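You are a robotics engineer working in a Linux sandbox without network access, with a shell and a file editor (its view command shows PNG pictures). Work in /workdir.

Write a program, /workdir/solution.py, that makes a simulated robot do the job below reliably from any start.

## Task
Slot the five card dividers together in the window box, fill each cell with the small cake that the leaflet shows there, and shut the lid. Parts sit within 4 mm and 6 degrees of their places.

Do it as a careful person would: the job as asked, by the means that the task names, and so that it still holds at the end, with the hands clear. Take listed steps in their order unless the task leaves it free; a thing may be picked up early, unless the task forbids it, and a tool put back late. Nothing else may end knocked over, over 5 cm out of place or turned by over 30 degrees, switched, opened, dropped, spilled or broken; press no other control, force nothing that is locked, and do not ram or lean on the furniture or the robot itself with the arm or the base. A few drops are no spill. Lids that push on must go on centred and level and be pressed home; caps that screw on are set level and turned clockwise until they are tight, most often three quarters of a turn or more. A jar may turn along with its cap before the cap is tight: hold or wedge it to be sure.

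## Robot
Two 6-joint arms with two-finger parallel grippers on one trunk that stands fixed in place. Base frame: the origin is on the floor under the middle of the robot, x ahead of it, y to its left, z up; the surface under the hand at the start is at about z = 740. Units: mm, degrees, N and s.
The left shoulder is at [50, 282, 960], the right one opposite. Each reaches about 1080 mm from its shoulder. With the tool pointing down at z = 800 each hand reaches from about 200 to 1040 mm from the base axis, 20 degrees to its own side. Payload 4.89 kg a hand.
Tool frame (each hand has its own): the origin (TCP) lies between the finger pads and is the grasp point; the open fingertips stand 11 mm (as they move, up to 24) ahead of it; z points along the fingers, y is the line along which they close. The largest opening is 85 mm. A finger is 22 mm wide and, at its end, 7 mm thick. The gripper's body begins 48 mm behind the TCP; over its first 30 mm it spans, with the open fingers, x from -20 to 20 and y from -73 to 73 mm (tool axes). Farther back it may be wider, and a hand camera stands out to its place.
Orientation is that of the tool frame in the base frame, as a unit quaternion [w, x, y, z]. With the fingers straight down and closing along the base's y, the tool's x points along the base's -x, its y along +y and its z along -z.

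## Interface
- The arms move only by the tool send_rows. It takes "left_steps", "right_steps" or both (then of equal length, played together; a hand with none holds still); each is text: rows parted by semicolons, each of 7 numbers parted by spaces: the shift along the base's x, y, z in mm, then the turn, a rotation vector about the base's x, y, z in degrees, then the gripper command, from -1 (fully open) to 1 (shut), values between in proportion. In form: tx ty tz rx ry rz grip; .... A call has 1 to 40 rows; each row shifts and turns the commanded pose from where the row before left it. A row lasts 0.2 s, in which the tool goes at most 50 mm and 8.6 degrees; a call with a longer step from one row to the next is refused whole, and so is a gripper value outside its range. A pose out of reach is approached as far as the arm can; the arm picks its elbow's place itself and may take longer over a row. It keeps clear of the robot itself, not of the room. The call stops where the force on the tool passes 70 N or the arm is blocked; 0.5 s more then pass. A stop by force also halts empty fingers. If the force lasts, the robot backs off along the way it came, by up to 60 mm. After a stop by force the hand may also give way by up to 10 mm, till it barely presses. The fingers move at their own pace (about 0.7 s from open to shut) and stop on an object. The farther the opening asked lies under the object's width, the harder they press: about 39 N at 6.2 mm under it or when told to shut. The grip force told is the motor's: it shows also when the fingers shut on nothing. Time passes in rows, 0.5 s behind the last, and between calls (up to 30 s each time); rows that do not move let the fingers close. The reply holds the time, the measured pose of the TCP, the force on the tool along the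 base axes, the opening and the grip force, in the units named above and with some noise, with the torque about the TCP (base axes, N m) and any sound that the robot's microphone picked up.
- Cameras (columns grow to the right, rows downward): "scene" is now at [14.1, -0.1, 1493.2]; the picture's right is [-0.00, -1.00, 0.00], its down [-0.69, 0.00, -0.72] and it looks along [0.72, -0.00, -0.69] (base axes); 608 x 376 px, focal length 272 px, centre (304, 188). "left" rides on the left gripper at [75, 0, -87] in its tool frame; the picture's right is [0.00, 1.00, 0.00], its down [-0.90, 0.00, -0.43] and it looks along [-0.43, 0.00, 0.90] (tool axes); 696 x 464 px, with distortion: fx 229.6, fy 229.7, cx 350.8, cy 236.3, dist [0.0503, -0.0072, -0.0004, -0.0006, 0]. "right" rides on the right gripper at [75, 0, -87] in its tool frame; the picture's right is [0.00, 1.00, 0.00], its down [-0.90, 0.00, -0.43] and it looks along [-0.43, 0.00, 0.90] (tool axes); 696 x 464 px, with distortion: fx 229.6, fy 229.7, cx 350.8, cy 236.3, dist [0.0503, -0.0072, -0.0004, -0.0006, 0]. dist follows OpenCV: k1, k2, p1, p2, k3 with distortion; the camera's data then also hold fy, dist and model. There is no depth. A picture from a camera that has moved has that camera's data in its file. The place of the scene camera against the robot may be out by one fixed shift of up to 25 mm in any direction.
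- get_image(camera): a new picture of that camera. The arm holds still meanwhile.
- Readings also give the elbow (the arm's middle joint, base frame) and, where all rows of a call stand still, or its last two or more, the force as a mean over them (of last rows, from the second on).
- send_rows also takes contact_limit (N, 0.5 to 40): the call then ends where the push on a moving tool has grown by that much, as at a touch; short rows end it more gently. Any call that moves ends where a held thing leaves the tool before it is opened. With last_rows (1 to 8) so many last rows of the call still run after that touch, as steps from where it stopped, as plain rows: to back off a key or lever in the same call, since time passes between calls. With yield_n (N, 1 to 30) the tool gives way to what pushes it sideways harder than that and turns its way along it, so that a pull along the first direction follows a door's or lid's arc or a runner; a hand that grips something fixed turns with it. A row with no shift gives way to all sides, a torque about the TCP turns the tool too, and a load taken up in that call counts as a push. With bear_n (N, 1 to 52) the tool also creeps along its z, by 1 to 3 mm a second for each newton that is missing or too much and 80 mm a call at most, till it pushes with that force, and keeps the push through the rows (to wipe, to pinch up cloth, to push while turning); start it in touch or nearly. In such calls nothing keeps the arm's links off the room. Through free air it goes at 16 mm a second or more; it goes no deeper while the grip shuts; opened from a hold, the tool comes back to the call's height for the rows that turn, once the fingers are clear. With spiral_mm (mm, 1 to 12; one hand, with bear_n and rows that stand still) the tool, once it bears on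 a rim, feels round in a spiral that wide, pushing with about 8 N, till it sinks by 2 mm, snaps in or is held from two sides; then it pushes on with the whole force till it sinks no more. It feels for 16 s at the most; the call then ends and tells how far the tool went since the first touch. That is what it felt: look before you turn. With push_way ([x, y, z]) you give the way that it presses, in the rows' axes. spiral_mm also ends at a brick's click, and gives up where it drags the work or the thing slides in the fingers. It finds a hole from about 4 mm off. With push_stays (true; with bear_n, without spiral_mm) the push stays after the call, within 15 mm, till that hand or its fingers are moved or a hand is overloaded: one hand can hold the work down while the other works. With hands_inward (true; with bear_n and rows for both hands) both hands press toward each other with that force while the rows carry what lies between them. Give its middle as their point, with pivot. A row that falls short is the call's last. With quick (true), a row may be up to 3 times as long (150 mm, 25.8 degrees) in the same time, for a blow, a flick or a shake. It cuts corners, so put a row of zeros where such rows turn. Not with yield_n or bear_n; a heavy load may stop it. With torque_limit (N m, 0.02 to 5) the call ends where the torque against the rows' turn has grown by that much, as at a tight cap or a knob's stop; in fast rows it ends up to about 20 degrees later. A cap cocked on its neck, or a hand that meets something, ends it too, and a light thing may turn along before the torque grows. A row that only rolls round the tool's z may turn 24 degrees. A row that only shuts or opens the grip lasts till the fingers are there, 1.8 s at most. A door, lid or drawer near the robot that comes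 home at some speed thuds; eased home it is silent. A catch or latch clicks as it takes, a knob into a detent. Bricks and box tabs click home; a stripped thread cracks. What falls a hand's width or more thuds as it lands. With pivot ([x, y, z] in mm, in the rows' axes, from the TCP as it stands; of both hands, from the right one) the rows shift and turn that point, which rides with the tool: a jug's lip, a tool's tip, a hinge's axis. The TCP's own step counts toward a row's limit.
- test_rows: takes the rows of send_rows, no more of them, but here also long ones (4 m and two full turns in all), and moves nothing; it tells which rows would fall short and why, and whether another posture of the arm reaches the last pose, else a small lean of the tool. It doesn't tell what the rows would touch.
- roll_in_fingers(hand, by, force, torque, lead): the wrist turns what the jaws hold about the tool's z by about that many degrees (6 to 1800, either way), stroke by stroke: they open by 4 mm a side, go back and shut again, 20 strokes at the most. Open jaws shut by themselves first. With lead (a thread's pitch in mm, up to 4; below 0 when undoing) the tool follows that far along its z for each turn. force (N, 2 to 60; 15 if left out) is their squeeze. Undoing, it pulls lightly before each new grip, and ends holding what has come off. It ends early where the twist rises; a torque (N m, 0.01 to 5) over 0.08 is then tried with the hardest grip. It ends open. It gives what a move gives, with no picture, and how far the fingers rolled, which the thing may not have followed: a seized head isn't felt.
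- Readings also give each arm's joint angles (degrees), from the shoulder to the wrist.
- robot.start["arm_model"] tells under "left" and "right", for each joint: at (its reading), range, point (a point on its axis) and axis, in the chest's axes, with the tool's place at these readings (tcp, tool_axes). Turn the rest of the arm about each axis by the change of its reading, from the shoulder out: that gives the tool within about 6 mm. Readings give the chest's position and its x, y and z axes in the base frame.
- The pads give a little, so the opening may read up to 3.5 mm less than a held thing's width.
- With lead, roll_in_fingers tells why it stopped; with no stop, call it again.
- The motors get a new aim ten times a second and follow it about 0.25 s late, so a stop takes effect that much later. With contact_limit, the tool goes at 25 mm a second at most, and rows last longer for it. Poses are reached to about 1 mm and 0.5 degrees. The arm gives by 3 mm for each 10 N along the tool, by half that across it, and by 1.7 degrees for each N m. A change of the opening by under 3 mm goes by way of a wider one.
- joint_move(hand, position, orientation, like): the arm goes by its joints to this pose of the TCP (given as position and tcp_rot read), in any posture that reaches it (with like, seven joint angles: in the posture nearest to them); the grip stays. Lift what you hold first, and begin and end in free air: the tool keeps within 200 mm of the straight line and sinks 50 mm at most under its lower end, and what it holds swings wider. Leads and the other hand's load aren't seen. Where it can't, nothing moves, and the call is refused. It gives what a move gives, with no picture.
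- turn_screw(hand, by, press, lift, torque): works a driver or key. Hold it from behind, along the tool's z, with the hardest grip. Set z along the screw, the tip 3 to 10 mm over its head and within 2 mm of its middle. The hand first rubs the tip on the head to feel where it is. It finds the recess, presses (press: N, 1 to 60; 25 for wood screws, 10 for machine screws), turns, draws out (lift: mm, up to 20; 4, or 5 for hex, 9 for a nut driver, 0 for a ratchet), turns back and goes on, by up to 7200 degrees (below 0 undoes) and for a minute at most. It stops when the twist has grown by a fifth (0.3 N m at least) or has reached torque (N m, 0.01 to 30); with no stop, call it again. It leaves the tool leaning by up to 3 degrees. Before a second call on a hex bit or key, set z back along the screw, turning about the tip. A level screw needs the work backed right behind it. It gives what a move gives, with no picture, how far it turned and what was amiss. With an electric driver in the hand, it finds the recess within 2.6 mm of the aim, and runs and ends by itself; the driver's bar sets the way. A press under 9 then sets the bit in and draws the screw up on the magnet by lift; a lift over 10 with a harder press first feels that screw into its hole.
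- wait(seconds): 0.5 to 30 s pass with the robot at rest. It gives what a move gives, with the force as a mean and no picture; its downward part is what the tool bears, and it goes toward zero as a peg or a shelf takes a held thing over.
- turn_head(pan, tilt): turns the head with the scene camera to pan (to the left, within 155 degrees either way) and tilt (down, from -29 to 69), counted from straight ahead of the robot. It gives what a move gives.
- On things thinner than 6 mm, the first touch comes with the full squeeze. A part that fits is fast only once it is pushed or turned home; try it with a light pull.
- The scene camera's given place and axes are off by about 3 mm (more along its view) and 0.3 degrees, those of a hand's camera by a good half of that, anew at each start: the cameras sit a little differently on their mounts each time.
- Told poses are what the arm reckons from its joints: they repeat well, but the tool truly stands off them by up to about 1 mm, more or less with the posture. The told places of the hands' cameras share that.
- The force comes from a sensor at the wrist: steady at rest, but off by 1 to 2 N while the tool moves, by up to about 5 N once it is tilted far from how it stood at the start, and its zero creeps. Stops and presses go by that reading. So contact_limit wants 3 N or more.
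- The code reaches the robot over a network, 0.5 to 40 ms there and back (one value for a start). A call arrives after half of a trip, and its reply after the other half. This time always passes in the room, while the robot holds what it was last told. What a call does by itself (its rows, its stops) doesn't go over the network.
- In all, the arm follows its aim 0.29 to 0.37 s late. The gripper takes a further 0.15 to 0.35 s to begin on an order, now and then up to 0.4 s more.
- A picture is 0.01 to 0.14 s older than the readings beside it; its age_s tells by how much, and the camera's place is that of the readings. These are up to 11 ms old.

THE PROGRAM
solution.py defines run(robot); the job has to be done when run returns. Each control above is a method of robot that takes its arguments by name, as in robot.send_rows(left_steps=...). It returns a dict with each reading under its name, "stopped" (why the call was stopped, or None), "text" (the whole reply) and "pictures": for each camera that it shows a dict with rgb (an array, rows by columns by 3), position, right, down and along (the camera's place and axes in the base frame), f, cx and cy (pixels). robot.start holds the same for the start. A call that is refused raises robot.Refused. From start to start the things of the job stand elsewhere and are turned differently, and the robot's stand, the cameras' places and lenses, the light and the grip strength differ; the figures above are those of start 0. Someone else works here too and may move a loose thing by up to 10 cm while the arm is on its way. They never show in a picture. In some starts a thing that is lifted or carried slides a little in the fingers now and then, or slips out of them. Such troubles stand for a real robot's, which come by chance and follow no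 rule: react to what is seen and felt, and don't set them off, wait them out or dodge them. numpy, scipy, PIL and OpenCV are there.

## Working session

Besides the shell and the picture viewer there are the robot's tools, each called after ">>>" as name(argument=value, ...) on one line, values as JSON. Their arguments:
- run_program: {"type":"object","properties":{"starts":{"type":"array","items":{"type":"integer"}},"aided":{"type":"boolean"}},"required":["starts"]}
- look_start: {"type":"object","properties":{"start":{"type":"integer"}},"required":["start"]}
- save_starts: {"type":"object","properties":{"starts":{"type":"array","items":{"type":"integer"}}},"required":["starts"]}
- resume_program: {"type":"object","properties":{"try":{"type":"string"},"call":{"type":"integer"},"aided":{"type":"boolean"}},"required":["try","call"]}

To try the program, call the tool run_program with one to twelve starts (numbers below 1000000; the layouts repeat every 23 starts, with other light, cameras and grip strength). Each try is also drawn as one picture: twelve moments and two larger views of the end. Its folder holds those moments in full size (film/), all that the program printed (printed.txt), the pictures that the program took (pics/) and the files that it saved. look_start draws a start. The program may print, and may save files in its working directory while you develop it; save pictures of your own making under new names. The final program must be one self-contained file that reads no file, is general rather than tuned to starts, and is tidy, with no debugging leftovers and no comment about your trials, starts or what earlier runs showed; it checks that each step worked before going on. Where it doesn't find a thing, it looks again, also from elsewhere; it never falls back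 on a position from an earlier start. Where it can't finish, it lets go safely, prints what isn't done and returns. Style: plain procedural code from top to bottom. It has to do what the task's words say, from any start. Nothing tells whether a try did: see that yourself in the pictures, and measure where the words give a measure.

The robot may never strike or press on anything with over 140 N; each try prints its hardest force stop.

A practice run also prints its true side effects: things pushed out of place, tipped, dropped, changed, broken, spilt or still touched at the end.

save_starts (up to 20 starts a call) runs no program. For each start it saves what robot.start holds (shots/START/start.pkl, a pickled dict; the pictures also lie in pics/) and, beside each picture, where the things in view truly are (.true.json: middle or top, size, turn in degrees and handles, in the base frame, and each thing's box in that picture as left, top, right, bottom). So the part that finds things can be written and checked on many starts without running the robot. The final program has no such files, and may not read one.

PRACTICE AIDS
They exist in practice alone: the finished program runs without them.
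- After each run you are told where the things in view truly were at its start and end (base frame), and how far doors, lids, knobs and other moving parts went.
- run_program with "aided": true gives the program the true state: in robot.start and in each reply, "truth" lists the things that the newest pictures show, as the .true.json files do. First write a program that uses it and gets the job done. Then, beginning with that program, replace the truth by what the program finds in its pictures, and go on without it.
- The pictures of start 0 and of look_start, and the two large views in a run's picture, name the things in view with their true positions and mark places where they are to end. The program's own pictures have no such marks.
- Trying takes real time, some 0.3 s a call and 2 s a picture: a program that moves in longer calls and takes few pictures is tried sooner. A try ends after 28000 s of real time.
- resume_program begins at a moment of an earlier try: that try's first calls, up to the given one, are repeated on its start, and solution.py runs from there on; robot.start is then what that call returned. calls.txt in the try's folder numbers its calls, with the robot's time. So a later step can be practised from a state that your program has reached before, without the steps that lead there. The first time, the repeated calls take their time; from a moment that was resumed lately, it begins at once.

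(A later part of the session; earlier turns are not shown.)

View /workdir/pics/a.png

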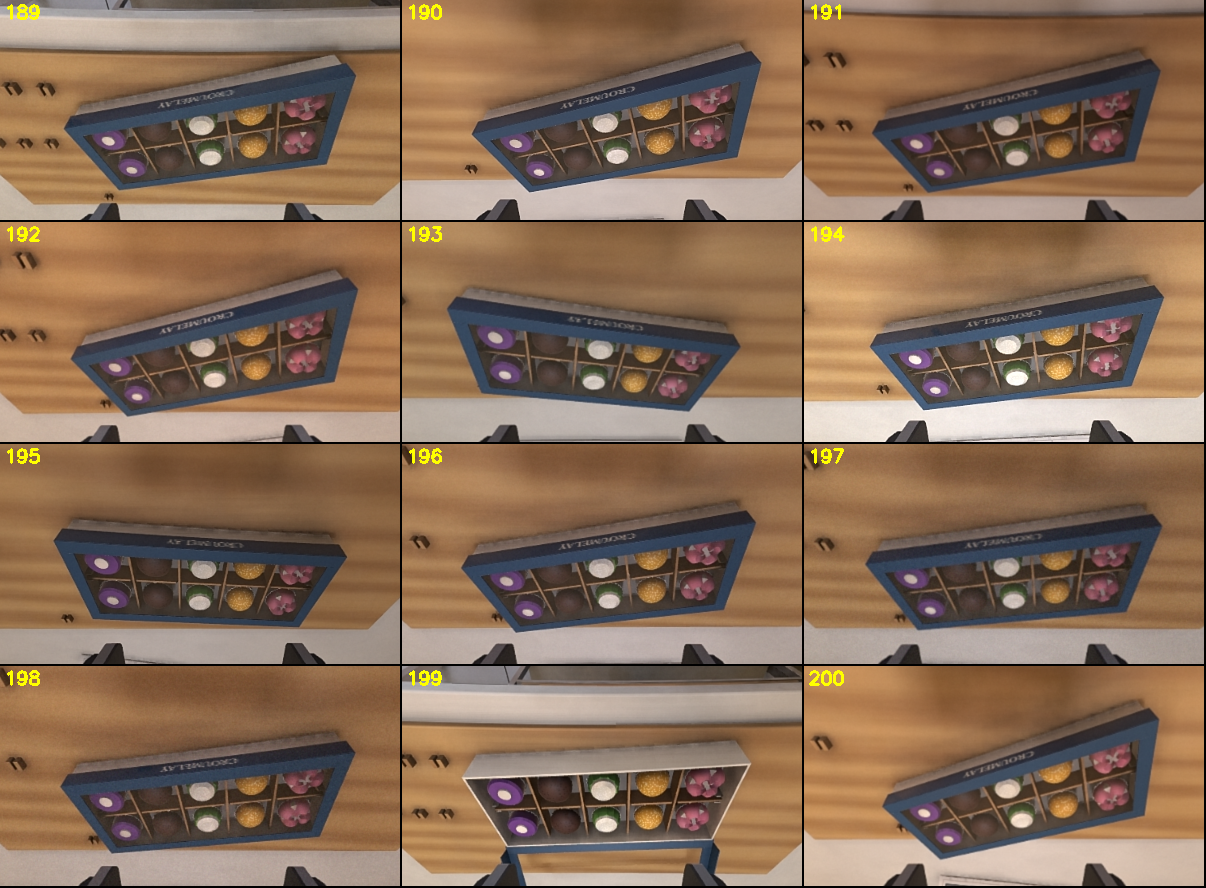

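>>> run_program(starts=[201,202,203,204,205,206,207,208,209,210,211,212], aided=true)

```text
start 201: the program ran to its end; ended at 882 s after 587 calls; force stops 0; side effects: none; picture: runs/059_start201/film.png
truly, at the start (base frame, mm): window box middle [879.0, -112.0, 775.0], turned 27.0 degrees; long divider middle [788.0, -260.0, 766.0], turned 0.0 degrees; short divider middle [713.0, -298.0, 766.0], turned 0.0 degrees; short divider middle [713.0, -336.0, 766.0], turned 0.0 degrees; short divider middle [713.0, -374.0, 766.0], turned 0.0 degrees; short divider middle [713.0, -412.0, 766.0], turned 0.0 degrees; steamed cake middle [919.0, 327.0, 761.0], turned -47.0 degrees; steamed cake middle [1024.0, 174.0, 759.0], turned 6.0 degrees; sesame ball middle [977.0, -460.0, 759.0], turned -28.0 degrees; sesame ball middle [945.0, 111.0, 771.0], turned 47.0 degrees; coconut cake middle [789.0, 202.0, 771.0], turned -104.0 degrees; coconut cake middle [780.0, -469.0, 759.0], turned 111.0 degrees; chocolate cake middle [666.0, 164.0, 771.0], turned 20.0 degrees; chocolate cake middle [766.0, 276.0, 771.0], turned 16.0 degrees; yam cake middle [936.0, -315.0, 771.0], turned -141.0 degrees; yam cake middle [656.0, -179.0, 771.0], turned -37.0 degrees
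truly, at the end (base frame, mm): window box middle [784.0, -12.0, 775.0], turned -93.0 degrees; long divider middle [784.0, -11.0, 769.0], turned 87.0 degrees; short divider middle [789.0, 78.0, 769.0], turned -3.0 degrees; short divider middle [786.0, 18.0, 769.0], turned -3.0 degrees; short divider middle [782.0, -42.0, 769.0], turned -4.0 degrees; short divider middle [779.0, -101.0, 769.0], turned -3.0 degrees; steamed cake middle [822.0, 105.0, 774.0], turned -100.0 degrees; steamed cake middle [760.0, 108.0, 774.0], turned 32.0 degrees; sesame ball middle [756.0, 49.0, 774.0], turned -33.0 degrees; sesame ball middle [819.0, 45.0, 774.0], turned 45.0 degrees; coconut cake middle [752.0, -11.0, 774.0], turned -106.0 degrees; coconut cake middle [816.0, -14.0, 774.0], turned 108.0 degrees; chocolate cake middle [812.0, -74.0, 774.0], turned 15.0 degrees; chocolate cake middle [749.0, -70.0, 774.0], turned 11.0 degrees; yam cake middle [809.0, -134.0, 774.0], turned -147.0 degrees; yam cake middle [745.0, -130.0, 774.0], turned -38.0 degrees
truly, parts that move: window box lid turns from 0 (shut) to 125 (open) degrees: 125.7 at the start, 125.7 to 128.3 on the way, 128.3 at the end; door turns from 0 (shut) to 100 (open) degrees: 0 at the start, 0 to 0 on the way, 0 at the end

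start 202: the program ran to its end; ended at 794 s after 526 calls; force stops 0; side effects: none; picture: runs/059_start202/film.png
truly, at the start (base frame, mm): window box middle [894.0, 96.0, 775.0], turned 148.0 degrees; long divider middle [777.0, -109.0, 766.0], turned 0.0 degrees; short divider middle [702.0, -146.0, 766.0], turned 0.0 degrees; short divider middle [702.0, -184.0, 766.0], turned 0.0 degrees; short divider middle [701.0, -222.0, 766.0], turned 0.0 degrees; short divider middle [701.0, -260.0, 766.0], turned 0.0 degrees; steamed cake middle [830.0, 467.0, 759.0], turned -76.0 degrees; steamed cake middle [642.0, 105.0, 771.0], turned -95.0 degrees; sesame ball middle [839.0, -317.0, 759.0], turned 31.0 degrees; sesame ball middle [694.0, 250.0, 771.0], turned -86.0 degrees; coconut cake middle [625.0, 37.0, 771.0], turned 56.0 degrees; coconut cake middle [642.0, -62.0, 771.0], turned -103.0 degrees; chocolate cake middle [671.0, 463.0, 764.0], turned 139.0 degrees; chocolate cake middle [828.0, 402.0, 771.0], turned 1.0 degrees; yam cake middle [919.0, -271.0, 771.0], turned 43.0 degrees; yam cake middle [700.0, -307.0, 759.0], turned 164.0 degrees
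truly, at the end (base frame, mm): window box middle [802.0, 83.0, 775.0], turned -92.0 degrees; long divider middle [802.0, 84.0, 769.0], turned 88.0 degrees; short divider middle [806.0, 174.0, 769.0], turned -3.0 degrees; short divider middle [803.0, 114.0, 769.0], turned -2.0 degrees; short divider middle [800.0, 54.0, 769.0], turned -3.0 degrees; short divider middle [798.0, -6.0, 769.0], turned -2.0 degrees; steamed cake middle [838.0, 202.0, 774.0], turned -81.0 degrees; steamed cake middle [776.0, 205.0, 774.0], turned -81.0 degrees; sesame ball middle [773.0, 145.0, 774.0], turned 31.0 degrees; sesame ball middle [835.0, 143.0, 774.0], turned -88.0 degrees; coconut cake middle [832.0, 82.0, 774.0], turned 55.0 degrees; coconut cake middle [771.0, 85.0, 774.0], turned -103.0 degrees; chocolate cake middle [831.0, 23.0, 774.0], turned 136.0 degrees; chocolate cake middle [769.0, 25.0, 774.0], turned -1.0 degrees; yam cake middle [830.0, -37.0, 774.0], turned 40.0 degrees; yam cake middle [767.0, -37.0, 774.0], turned 144.0 degrees

start 203: the program ran to its end; ended at 2123 s after 1317 calls; force stops 0; side effects: none; picture: runs/059_start203/film.png
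truly, at the start (base frame, mm): window box middle [839.0, 100.0, 775.0], turned -4.0 degrees; long divider middle [788.0, -110.0, 766.0], turned 0.0 degrees; short divider middle [713.0, -148.0, 766.0], turned 0.0 degrees; short divider middle [713.0, -186.0, 766.0], turned 0.0 degrees; short divider middle [713.0, -224.0, 766.0], turned 0.0 degrees; short divider middle [713.0, -262.0, 766.0], turned 0.0 degrees; steamed cake middle [701.0, 303.0, 771.0], turned -10.0 degrees; steamed cake middle [917.0, 460.0, 759.0], turned -1.0 degrees; sesame ball middle [784.0, -348.0, 759.0], turned 157.0 degrees; sesame ball middle [804.0, 427.0, 771.0], turned -42.0 degrees; coconut cake middle [947.0, 388.0, 771.0], turned -32.0 degrees; coconut cake middle [908.0, -152.0, 771.0], turned 96.0 degrees; chocolate cake middle [733.0, 461.0, 759.0], turned 89.0 degrees; chocolate cake middle [786.0, -17.0, 771.0], turned 83.0 degrees; yam cake middle [979.0, -282.0, 759.0], turned -72.0 degrees; yam cake middle [983.0, -129.0, 759.0], turned 39.0 degrees
truly, at the end (base frame, mm): window box middle [745.0, 96.0, 775.0], turned -82.0 degrees; long divider middle [745.0, 96.0, 769.0], turned -82.0 degrees; short divider middle [732.0, 185.0, 769.0], turned 7.0 degrees; short divider middle [741.0, 126.0, 769.0], turned 9.0 degrees; short divider middle [750.0, 66.0, 769.0], turned 8.0 degrees; short divider middle [758.0, 6.0, 769.0], turned 8.0 degrees; steamed cake middle [697.0, 210.0, 774.0], turned -3.0 degrees; steamed cake middle [757.0, 219.0, 774.0], turned 2.0 degrees; sesame ball middle [705.0, 150.0, 774.0], turned 166.0 degrees; sesame ball middle [767.0, 160.0, 774.0], turned -21.0 degrees; coconut cake middle [714.0, 92.0, 774.0], turned -25.0 degrees; coconut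 cake middle [777.0, 100.0, 774.0], turned 105.0 degrees; chocolate cake middle [785.0, 42.0, 774.0], turned 110.0 degrees; chocolate cake middle [722.0, 32.0, 774.0], turned -63.0 degrees; yam cake middle [794.0, -20.0, 774.0], turned -64.0 degrees; yam cake middle [730.0, -27.0, 774.0], turned -1.0 degrees
Trouble: the left hand was stopped: stopped in row 7 (left hand): the held thing left the tool; the commanded pose is now the measured one
Trouble: the left hand was stopped: stopped in row 9 (left hand): the held thing left the tool; the commanded pose is now the measured one
Trouble: the left hand was stopped: stopped in row 12 (left hand): the held thing left the tool; the commanded pose is now the measured one
Trouble: the left hand was stopped: stopped in row 3 (left hand): the held thing left the tool; the commanded pose is now the measured one

start 204: the program ran to its end; ended at 1223 s after 806 calls; force stops 0; side effects: none; picture: runs/059_start204/film.png
truly, at the start (base frame, mm): window box middle [826.0, -68.0, 775.0], turned -130.0 degrees; long divider middle [788.0, -260.0, 766.0], turned 0.0 degrees; short divider middle [713.0, -298.0, 766.0], turned 0.0 degrees; short divider middle [713.0, -336.0, 766.0], turned 0.0 degrees; short divider middle [713.0, -374.0, 766.0], turned 0.0 degrees; short divider middle [713.0, -412.0, 766.0], turned 0.0 degrees; steamed cake middle [779.0, 365.0, 759.0], turned 84.0 degrees; steamed cake middle [679.0, 181.0, 771.0], turned -52.0 degrees; sesame ball middle [872.0, -475.0, 759.0], turned -19.0 degrees; sesame ball middle [712.0, 278.0, 771.0], turned 173.0 degrees; coconut cake middle [905.0, 356.0, 759.0], turned 171.0 degrees; coconut cake middle [673.0, -501.0, 759.0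], turned -65.0 degrees; chocolate cake middle [911.0, 220.0, 771.0], turned 14.0 degrees; chocolate cake middle [637.0, 310.0, 764.0], turned 85.0 degrees; yam cake middle [787.0, -504.0, 759.0], turned 24.0 degrees; yam cake middle [985.0, -325.0, 759.0], turned -154.0 degrees
truly, at the end (base frame, mm): window box middle [802.0, -55.0, 775.0], turned -90.0 degrees; long divider middle [802.0, -54.0, 769.0], turned 90.0 degrees; short divider middle [803.0, 36.0, 769.0], turned 0.0 degrees; short divider middle [803.0, -24.0, 769.0], turned 0.0 degrees; short divider middle [803.0, -84.0, 769.0], turned -1.0 degrees; short divider middle [802.0, -144.0, 769.0], turned 0.0 degrees; steamed cake middle [771.0, 66.0, 774.0], turned -6.0 degrees; steamed cake middle [834.0, 64.0, 774.0], turned -55.0 degrees; sesame ball middle [771.0, 6.0, 774.0], turned -20.0 degrees; sesame ball middle [833.0, 4.0, 774.0], turned 170.0 degrees; coconut cake middle [772.0, -54.0, 774.0], turned -62.0 degrees; coconut cake middle [833.0, -54.0, 774.0], turned -65.0 degrees; chocolate cake middle [772.0, -114.0, 774.0], turned 12.0 degrees; chocolate cake middle [833.0, -113.0, 774.0], turned 84.0 degrees; yam cake middle [834.0, -175.0, 774.0], turned 24.0 degrees; yam cake middle [771.0, -175.0, 774.0], turned 117.0 degrees
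truly, parts that move: window box lid turns from 0 (shut) to 125 (open) degrees: 126.7 at the start, 126.7 to 128.6 on the way, 128.6 at the end; door turns from 0 (shut) to 100 (open) degrees: 0 at the start, 0 to 0 on the way, 0 at the end; door lever turns from 0 (shut) to 40 (open) degrees: -0 at the start, -0 to -0 on the way, -0 at the end
Trouble: the left hand was stopped: stopped in row 6 (left hand): the held thing left the tool; the commanded pose is now the measured one

start 205: the program ran to its end; ended at 908 s after 591 calls; force stops 0; side effects: none; picture: runs/059_start205/film.png
truly, at the start (base frame, mm): window box middle [899.0, -49.0, 775.0], turned 84.0 degrees; long divider middle [788.0, -260.0, 766.0], turned 0.0 degrees; short divider middle [713.0, -298.0, 766.0], turned 0.0 degrees; short divider middle [713.0, -336.0, 766.0], turned 0.0 degrees; short divider middle [713.0, -374.0, 766.0], turned 0.0 degrees; short divider middle [713.0, -412.0, 766.0], turned 0.0 degrees; steamed cake middle [677.0, 185.0, 771.0], turned 32.0 degrees; steamed cake middle [777.0, 316.0, 759.0], turned 125.0 degrees; sesame ball middle [897.0, -307.0, 771.0], turned 28.0 degrees; sesame ball middle [939.0, 237.0, 771.0], turned 67.0 degrees; coconut cake middle [736.0, 84.0, 771.0], turned -114.0 degrees; coconut cake middle [698.0, -125.0, 771.0], turned 33.0 degrees; chocolate cake middle [653.0, 78.0, 771.0], turned 138.0 degrees; chocolate cake middle [638.0, -43.0, 771.0], turned -39.0 degrees; yam cake middle [696.0, -506.0, 759.0], turned -67.0 degrees; yam cake middle [918.0, -372.0, 771.0], turned -173.0 degrees
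truly, at the end (base frame, mm): window box middle [844.0, -74.0, 775.0], turned -73.0 degrees; long divider middle [845.0, -75.0, 769.0], turned -73.0 degrees; short divider middle [818.0, 11.0, 769.0], turned 17.0 degrees; short divider middle [836.0, -47.0, 769.0], turned 17.0 degrees; short divider middle [854.0, -104.0, 769.0], turned 17.0 degrees; short divider middle [871.0, -161.0, 769.0], turned 17.0 degrees; steamed cake middle [839.0, 50.0, 774.0], turned 33.0 degrees; steamed cake middle [779.0, 31.0, 774.0], turned 127.0 degrees; sesame ball middle [796.0, -27.0, 774.0], turned 59.0 degrees; sesame ball middle [855.0, -9.0, 774.0], turned 69.0 degrees; coconut cake middle [815.0, -85.0, 774.0], turned -112.0 degrees; coconut cake middle [873.0, -67.0, 774.0], turned 37.0 degrees; chocolate cake middle [892.0, -122.0, 774.0], turned 142.0 degrees; chocolate cake middle [833.0, -142.0, 774.0], turned -34.0 degrees; yam cake middle [851.0, -197.0, 774.0], turned -62.0 degrees; yam cake middle [909.0, -179.0, 774.0], turned -172.0 degrees
Trouble: the box is not where it was

start 206: the program ran to its end; ended at 1204 s after 763 calls; force stops 0; side effects: none; picture: runs/059_start206/film.png
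truly, at the start (base frame, mm): window box middle [928.0, -168.0, 775.0], turned 180.0 degrees; long divider middle [788.0, -260.0, 766.0], turned 0.0 degrees; short divider middle [713.0, -298.0, 766.0], turned 0.0 degrees; short divider middle [713.0, -336.0, 766.0], turned 0.0 degrees; short divider middle [713.0, -374.0, 766.0], turned 0.0 degrees; short divider middle [713.0, -412.0, 766.0], turned 0.0 degrees; steamed cake middle [868.0, 234.0, 771.0], turned 32.0 degrees; steamed cake middle [885.0, -60.0, 771.0], turned -98.0 degrees; sesame ball middle [816.0, -408.0, 771.0], turned -81.0 degrees; sesame ball middle [701.0, 310.0, 759.0], turned 91.0 degrees; coconut cake middle [741.0, -27.0, 771.0], turned -154.0 degrees; coconut cake middle [792.0, -492.0, 759.0], turned -46.0 degrees; chocolate cake middle [974.0, 163.0, 759.0], turned -97.0 degrees; chocolate cake middle [824.0, -37.0, 771.0], turned 172.0 degrees; yam cake middle [703.0, -461.0, 759.0], turned -179.0 degrees; yam cake middle [654.0, -106.0, 771.0], turned -179.0 degrees
truly, at the end (base frame, mm): window box middle [802.0, -30.0, 775.0], turned -100.0 degrees; long divider middle [802.0, -31.0, 769.0], turned 80.0 degrees; short divider middle [817.0, 58.0, 769.0], turned -9.0 degrees; short divider middle [807.0, -1.0, 769.0], turned -10.0 degrees; short divider middle [797.0, -60.0, 769.0], turned -9.0 degrees; short divider middle [787.0, -119.0, 769.0], turned -9.0 degrees; steamed cake middle [854.0, 83.0, 774.0], turned 37.0 degrees; steamed cake middle [792.0, 92.0, 774.0], turned -99.0 degrees; sesame ball middle [781.0, 34.0, 774.0], turned -73.0 degrees; sesame ball middle [843.0, 23.0, 774.0], turned 96.0 degrees; coconut cake middle [772.0, -24.0, 774.0], turned -148.0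 degrees; coconut cake middle [833.0, -35.0, 774.0], turned -41.0 degrees; chocolate cake middle [761.0, -83.0, 774.0], turned -100.0 degrees; chocolate cake middle [823.0, -94.0, 774.0], turned 155.0 degrees; yam cake middle [752.0, -143.0, 774.0], turned 159.0 degrees; yam cake middle [814.0, -153.0, 774.0], turned -177.0 degrees
Trouble: a cake is not where it was
Trouble: the cake has slid in the fingers or out of them

start 207: the program ran to its end; ended at 1127 s after 714 calls; force stops 0; side effects: none; picture: runs/059_start207/film.png
truly, at the start (base frame, mm): window box middle [835.0, 80.0, 775.0], turned 94.0 degrees; long divider middle [774.0, -108.0, 766.0], turned 0.0 degrees; short divider middle [699.0, -146.0, 766.0], turned 0.0 degrees; short divider middle [698.0, -184.0, 766.0], turned 0.0 degrees; short divider middle [698.0, -222.0, 766.0], turned 0.0 degrees; short divider middle [698.0, -260.0, 766.0], turned 0.0 degrees; steamed cake middle [888.0, 464.0, 759.0], turned 85.0 degrees; steamed cake middle [777.0, 373.0, 771.0], turned 27.0 degrees; sesame ball middle [899.0, -212.0, 771.0], turned 158.0 degrees; sesame ball middle [686.0, 217.0, 771.0], turned 58.0 degrees; coconut cake middle [1004.0, 360.0, 759.0], turned -13.0 degrees; coconut cake middle [716.0, -309.0, 759.0], turned -138.0 degrees; chocolate cake middle [703.0, 115.0, 771.0], turned -119.0 degrees; chocolate cake middle [701.0, 389.0, 771.0], turned -12.0 degrees; yam cake middle [686.0, -43.0, 771.0], turned 151.0 degrees; yam cake middle [844.0, -349.0, 759.0], turned -87.0 degrees
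truly, at the end (base frame, mm): window box middle [826.0, 116.0, 775.0], turned -77.0 degrees; long divider middle [826.0, 116.0, 769.0], turned -77.0 degrees; short divider middle [805.0, 204.0, 769.0], turned 13.0 degrees; short divider middle [819.0, 145.0, 769.0], turned 14.0 degrees; short divider middle [833.0, 87.0, 769.0], turned 13.0 degrees; short divider middle [847.0, 28.0, 769.0], turned 12.0 degrees; steamed cake middle [830.0, 239.0, 774.0], turned 84.0 degrees; steamed cake middle [769.0, 226.0, 774.0], turned 9.0 degrees; sesame ball middle [783.0, 167.0, 774.0], turned 159.0 degrees; sesame ball middle [843.0, 181.0, 774.0], turned 54.0 degrees; coconut cake middle [857.0, 122.0, 774.0], turned 26.0 degrees; coconut cake middle [797.0, 109.0, 774.0], turned 174.0 degrees; chocolate cake middle [871.0, 64.0, 774.0], turned 179.0 degrees; chocolate cake middle [809.0, 50.0, 774.0], turned -13.0 degrees; yam cake middle [884.0, 5.0, 774.0], turned 150.0 degrees; yam cake middle [824.0, -7.0, 774.0], turned -88.0 degrees
Trouble: a divider's seat is out of reach

start 208: the program ran to its end; ended at 1026 s after 692 calls; force stops 0; side effects: none; picture: runs/059_start208/film.png
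truly, at the start (base frame, mm): window box middle [795.0, 72.0, 775.0], turned 1.0 degrees; long divider middle [788.0, -60.0, 766.0], turned 0.0 degrees; short divider middle [713.0, -98.0, 766.0], turned 0.0 degrees; short divider middle [713.0, -136.0, 766.0], turned 0.0 degrees; short divider middle [713.0, -174.0, 766.0], turned 0.0 degrees; short divider middle [713.0, -212.0, 766.0], turned 0.0 degrees; steamed cake middle [653.0, 317.0, 771.0], turned -24.0 degrees; steamed cake middle [740.0, 215.0, 771.0], turned 43.0 degrees; sesame ball middle [939.0, -168.0, 771.0], turned 11.0 degrees; sesame ball middle [972.0, 413.0, 759.0], turned -47.0 degrees; coconut cake middle [724.0, 350.0, 771.0], turned -66.0 degrees; coconut cake middle [836.0, -306.0, 759.0], turned 156.0 degrees; chocolate cake middle [920.0, 339.0, 771.0], turned 86.0 degrees; chocolate cake middle [655.0, 249.0, 771.0], turned -103.0 degrees; yam cake middle [764.0, -260.0, 759.0], turned -40.0 degrees; yam cake middle [913.0, -304.0, 759.0], turned -76.0 degrees
truly, at the end (base frame, mm): window box middle [752.0, 143.0, 775.0], turned -90.0 degrees; long divider middle [752.0, 144.0, 769.0], turned -90.0 degrees; short divider middle [752.0, 233.0, 769.0], turned 0.0 degrees; short divider middle [752.0, 173.0, 769.0], turned 0.0 degrees; short divider middle [752.0, 113.0, 769.0], turned 0.0 degrees; short divider middle [752.0, 53.0, 769.0], turned 0.0 degrees; steamed cake middle [721.0, 262.0, 774.0], turned -25.0 degrees; steamed cake middle [783.0, 262.0, 774.0], turned 43.0 degrees; sesame ball middle [720.0, 202.0, 774.0], turned 12.0 degrees; sesame ball middle [783.0, 203.0, 774.0], turned -44.0 degrees; coconut cake middle [784.0, 143.0, 774.0], turned -67.0 degrees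; coconut cake middle [721.0, 143.0, 774.0], turned 156.0 degrees; chocolate cake middle [721.0, 83.0, 774.0], turned 162.0 degrees; chocolate cake middle [784.0, 83.0, 774.0], turned -102.0 degrees; yam cake middle [784.0, 23.0, 774.0], turned -38.0 degrees; yam cake middle [721.0, 24.0, 774.0], turned 11.0 degrees
truly, parts that move: window box lid turns from 0 (shut) to 125 (open) degrees: 126.7 at the start, 126.7 to 127.6 on the way, 127.6 at the end
Trouble: the left hand was stopped: stopped in row 7 (left hand): the held thing left the tool; the commanded pose is now the measured one

start 209: the program ran to its end; ended at 727 s after 480 calls; force stops 0; side effects: none; picture: runs/059_start209/film.png
truly, at the start (base frame, mm): window box middle [834.0, -54.0, 775.0], turned 164.0 degrees; long divider middle [779.0, -206.0, 766.0], turned 0.0 degrees; short divider middle [704.0, -243.0, 766.0], turned 0.0 degrees; short divider middle [704.0, -281.0, 766.0], turned 0.0 degrees; short divider middle [703.0, -319.0, 766.0], turned 0.0 degrees; short divider middle [703.0, -357.0, 766.0], turned 0.0 degrees; steamed cake middle [943.0, 336.0, 771.0], turned 118.0 degrees; steamed cake middle [818.0, 279.0, 771.0], turned -158.0 degrees; sesame ball middle [889.0, -289.0, 771.0], turned -82.0 degrees; sesame ball middle [902.0, 243.0, 771.0], turned -131.0 degrees; coconut cake middle [712.0, 227.0, 771.0], turned 37.0 degrees; coconut cake middle [772.0, -422.0, 759.0], turned 24.0 degrees; chocolate cake middle [757.0, 132.0, 771.0], turned -8.0 degrees; chocolate cake middle [667.0, 93.0, 771.0], turned -68.0 degrees; yam cake middle [992.0, -293.0, 759.0], turned -46.0 degrees; yam cake middle [927.0, -424.0, 759.0], turned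 164.0 degrees
truly, at the end (base frame, mm): window box middle [824.0, -20.0, 775.0], turned -106.0 degrees; long divider middle [824.0, -20.0, 769.0], turned 74.0 degrees; short divider middle [849.0, 67.0, 769.0], turned -16.0 degrees; short divider middle [832.0, 8.0, 769.0], turned -16.0 degrees; short divider middle [815.0, -49.0, 769.0], turned -16.0 degrees; short divider middle [799.0, -106.0, 769.0], turned -16.0 degrees; steamed cake middle [828.0, 104.0, 774.0], turned 130.0 degrees; steamed cake middle [886.0, 86.0, 774.0], turned -162.0 degrees; sesame ball middle [871.0, 28.0, 774.0], turned -81.0 degrees; sesame ball middle [811.0, 45.0, 774.0], turned -130.0 degrees; coconut cake middle [795.0, -13.0, 774.0], turned 34.0 degrees; coconut cake middle [855.0, -28.0, 774.0], turned 23.0 degrees; chocolate cake middle [778.0, -70.0, 774.0], turned -13.0 degrees; chocolate cake middle [838.0, -86.0, 774.0], turned -69.0 degrees; yam cake middle [762.0, -127.0, 774.0], turned 163.0 degrees; yam cake middle [822.0, -145.0, 774.0], turned 163.0 degrees

start 210: the program ran to its end; ended at 750 s after 478 calls; force stops 0; side effects: none; picture: runs/059_start210/film.png
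truly, at the start (base frame, mm): window box middle [840.0, -5.0, 775.0], turned -93.0 degrees; long divider middle [788.0, -210.0, 766.0], turned 0.0 degrees; short divider middle [713.0, -248.0, 766.0], turned 0.0 degrees; short divider middle [713.0, -286.0, 766.0], turned 0.0 degrees; short divider middle [713.0, -324.0, 766.0], turned 0.0 degrees; short divider middle [713.0, -362.0, 766.0], turned 0.0 degrees; steamed cake middle [685.0, 225.0, 771.0], turned 98.0 degrees; steamed cake middle [686.0, 154.0, 771.0], turned 170.0 degrees; sesame ball middle [974.0, -270.0, 759.0], turned -90.0 degrees; sesame ball middle [716.0, 71.0, 771.0], turned 33.0 degrees; coconut cake middle [657.0, 364.0, 759.0], turned -69.0 degrees; coconut cake middle [660.0, -61.0, 771.0], turned -111.0 degrees; chocolate cake middle [844.0, 293.0, 771.0], turned -16.0 degrees; chocolate cake middle [944.0, 249.0, 771.0], turned -148.0 degrees; yam cake middle [991.0, -369.0, 759.0], turned 108.0 degrees; yam cake middle [677.0, -422.0, 759.0], turned 6.0 degrees
truly, at the end (base frame, mm): window box middle [815.0, 24.0, 775.0], turned -102.0 degrees; long divider middle [814.0, 24.0, 769.0], turned 78.0 degrees; short divider middle [834.0, 112.0, 769.0], turned -12.0 degrees; short divider middle [821.0, 54.0, 769.0], turned -12.0 degrees; short divider middle [808.0, -5.0, 769.0], turned -12.0 degrees; short divider middle [795.0, -64.0, 769.0], turned -13.0 degrees; steamed cake middle [810.0, 148.0, 774.0], turned 100.0 degrees; steamed cake middle [871.0, 136.0, 774.0], turned 173.0 degrees; sesame ball middle [797.0, 89.0, 774.0], turned -86.0 degrees; sesame ball middle [856.0, 76.0, 774.0], turned 37.0 degrees; coconut cake middle [785.0, 31.0, 774.0], turned -67.0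 degrees; coconut cake middle [845.0, 17.0, 774.0], turned -109.0 degrees; chocolate cake middle [832.0, -40.0, 774.0], turned -12.0 degrees; chocolate cake middle [771.0, -29.0, 774.0], turned -144.0 degrees; yam cake middle [757.0, -85.0, 774.0], turned -8.0 degrees; yam cake middle [819.0, -97.0, 774.0], turned 8.0 degrees
truly, parts that move: window box lid turns from 0 (shut) to 125 (open) degrees: 126.1 at the start, 126.1 to 128.1 on the way, 128.1 at the end; door turns from 0 (shut) to 100 (open) degrees: 0 at the start, 0 to 0 on the way, 0 at the end; door lever turns from 0 (shut) to 40 (open) degrees: -0 at the start, -0 to -0 on the way, -0 at the end

start 211: the program ran to its end; ended at 1399 s after 906 calls; force stops 0; side effects: none; picture: runs/059_start211/film.png
truly, at the start (base frame, mm): window box middle [866.0, -70.0, 775.0], turned -90.0 degrees; long divider middle [788.0, -260.0, 766.0], turned 0.0 degrees; short divider middle [713.0, -298.0, 766.0], turned 0.0 degrees; short divider middle [713.0, -336.0, 766.0], turned 0.0 degrees; short divider middle [713.0, -374.0, 766.0], turned 0.0 degrees; short divider middle [713.0, -412.0, 766.0], turned 0.0 degrees; steamed cake middle [640.0, 98.0, 771.0], turned -146.0 degrees; steamed cake middle [756.0, 72.0, 771.0], turned -11.0 degrees; sesame ball middle [718.0, -487.0, 759.0], turned -157.0 degrees; sesame ball middle [748.0, 324.0, 759.0], turned -33.0 degrees; coconut cake middle [740.0, -21.0, 771.0], turned -29.0 degrees; coconut cake middle [755.0, -90.0, 771.0], turned -18.0 degrees; chocolate cake middle [911.0, 262.0, 771.0], turned -174.0 degrees; chocolate cake middle [915.0, 201.0, 771.0], turned 83.0 degrees; yam cake middle [982.0, -454.0,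 759.0], turned -53.0 degrees; yam cake middle [817.0, -379.0, 771.0], turned -42.0 degrees
truly, at the end (base frame, mm): window box middle [782.0, 3.0, 775.0], turned -90.0 degrees; long divider middle [782.0, 4.0, 769.0], turned 90.0 degrees; short divider middle [781.0, 94.0, 769.0], turned 2.0 degrees; short divider middle [782.0, 33.0, 769.0], turned 2.0 degrees; short divider middle [782.0, -27.0, 769.0], turned 0.0 degrees; short divider middle [782.0, -87.0, 769.0], turned 0.0 degrees; steamed cake middle [750.0, 121.0, 774.0], turned -147.0 degrees; steamed cake middle [812.0, 123.0, 774.0], turned -13.0 degrees; sesame ball middle [750.0, 63.0, 774.0], turned -157.0 degrees; sesame ball middle [812.0, 64.0, 774.0], turned -40.0 degrees; coconut cake middle [751.0, 2.0, 774.0], turned -23.0 degrees; coconut cake middle [814.0, 2.0, 774.0], turned -17.0 degrees; chocolate cake middle [814.0, -58.0, 774.0], turned -126.0 degrees; chocolate cake middle [752.0, -57.0, 774.0], turned 81.0 degrees; yam cake middle [814.0, -115.0, 774.0], turned -55.0 degrees; yam cake middle [751.0, -117.0, 774.0], turned -42.0 degrees
Trouble: a cake is not where it was
Trouble: the cake has slid in the fingers or out of them
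Trouble: the left hand was stopped: stopped in row 14 (left hand): the held thing left the tool; the commanded pose is now the measured one

start 212: the program ran to its end; ended at 1280 s after 795 calls; force stops 0; side effects: none; picture: runs/059_start212/film.png
truly, at the start (base frame, mm): window box middle [893.0, 76.0, 775.0], turned 1.0 degrees; long divider middle [888.0, -160.0, 766.0], turned 0.0 degrees; short divider middle [813.0, -198.0, 766.0], turned 0.0 degrees; short divider middle [813.0, -236.0, 766.0], turned 0.0 degrees; short divider middle [813.0, -274.0, 766.0], turned 0.0 degrees; short divider middle [813.0, -312.0, 766.0], turned 0.0 degrees; steamed cake middle [754.0, 331.0, 771.0], turned -13.0 degrees; steamed cake middle [928.0, 423.0, 759.0], turned -84.0 degrees; sesame ball middle [923.0, -402.0, 759.0], turned 110.0 degrees; sesame ball middle [1014.0, 470.0, 761.0], turned 63.0 degrees; coconut cake middle [734.0, 410.0, 764.0], turned -108.0 degrees; coconut cake middle [806.0, -361.0, 759.0], turned -118.0 degrees; chocolate cake middle [808.0, 210.0, 771.0], turned 67.0 degrees; chocolate cake middle [961.0, 316.0, 771.0], turned 24.0 degrees; yam cake middle [912.0, -297.0, 771.0], turned -178.0 degrees; yam cake middle [862.0, -35.0, 771.0], turned 109.0 degrees
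truly, at the end (base frame, mm): window box middle [821.0, 33.0, 775.0], turned -79.0 degrees; long divider middle [820.0, 34.0, 769.0], turned -79.0 degrees; short divider middle [802.0, 122.0, 769.0], turned 11.0 degrees; short divider middle [814.0, 64.0, 769.0], turned 11.0 degrees; short divider middle [826.0, 5.0, 769.0], turned 12.0 degrees; short divider middle [838.0, -54.0, 769.0], turned 11.0 degrees; steamed cake middle [826.0, 157.0, 774.0], turned -18.0 degrees; steamed cake middle [767.0, 145.0, 774.0], turned -89.0 degrees; sesame ball middle [778.0, 88.0, 774.0], turned 106.0 degrees; sesame ball middle [838.0, 99.0, 774.0], turned -15.0 degrees; coconut cake middle [851.0, 40.0, 774.0], turned -108.0 degrees; coconut cake middle [791.0, 28.0, 774.0], turned -128.0 degrees; chocolate cake middle [863.0, -19.0, 774.0], turned 164.0 degrees; chocolate cake middle [802.0, -31.0, 774.0], turned 20.0 degrees; yam cake middle [813.0, -89.0, 774.0], turned -179.0 degrees; yam cake middle [875.0, -79.0, 774.0], turned 105.0 degrees
truly, parts that move: window box lid turns from 0 (shut) to 125 (open) degrees: 125.7 at the start, 125.7 to 128 on the way, 128 at the end; door turns from 0 (shut) to 100 (open) degrees: 0 at the start, 0 to 0 on the way, 0 at the end; door lever turns from 0 (shut) to 40 (open) degrees: -0 at the start, -0 to -0 on the way, -0 at the end
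Trouble: the left hand was stopped: stopped in row 1 (left hand): the held thing left the tool; the commanded pose is now the measured one
Trouble: the right hand was stopped: stopped in row 4 (right hand): the held thing left the tool; the commanded pose is now the measured one
```

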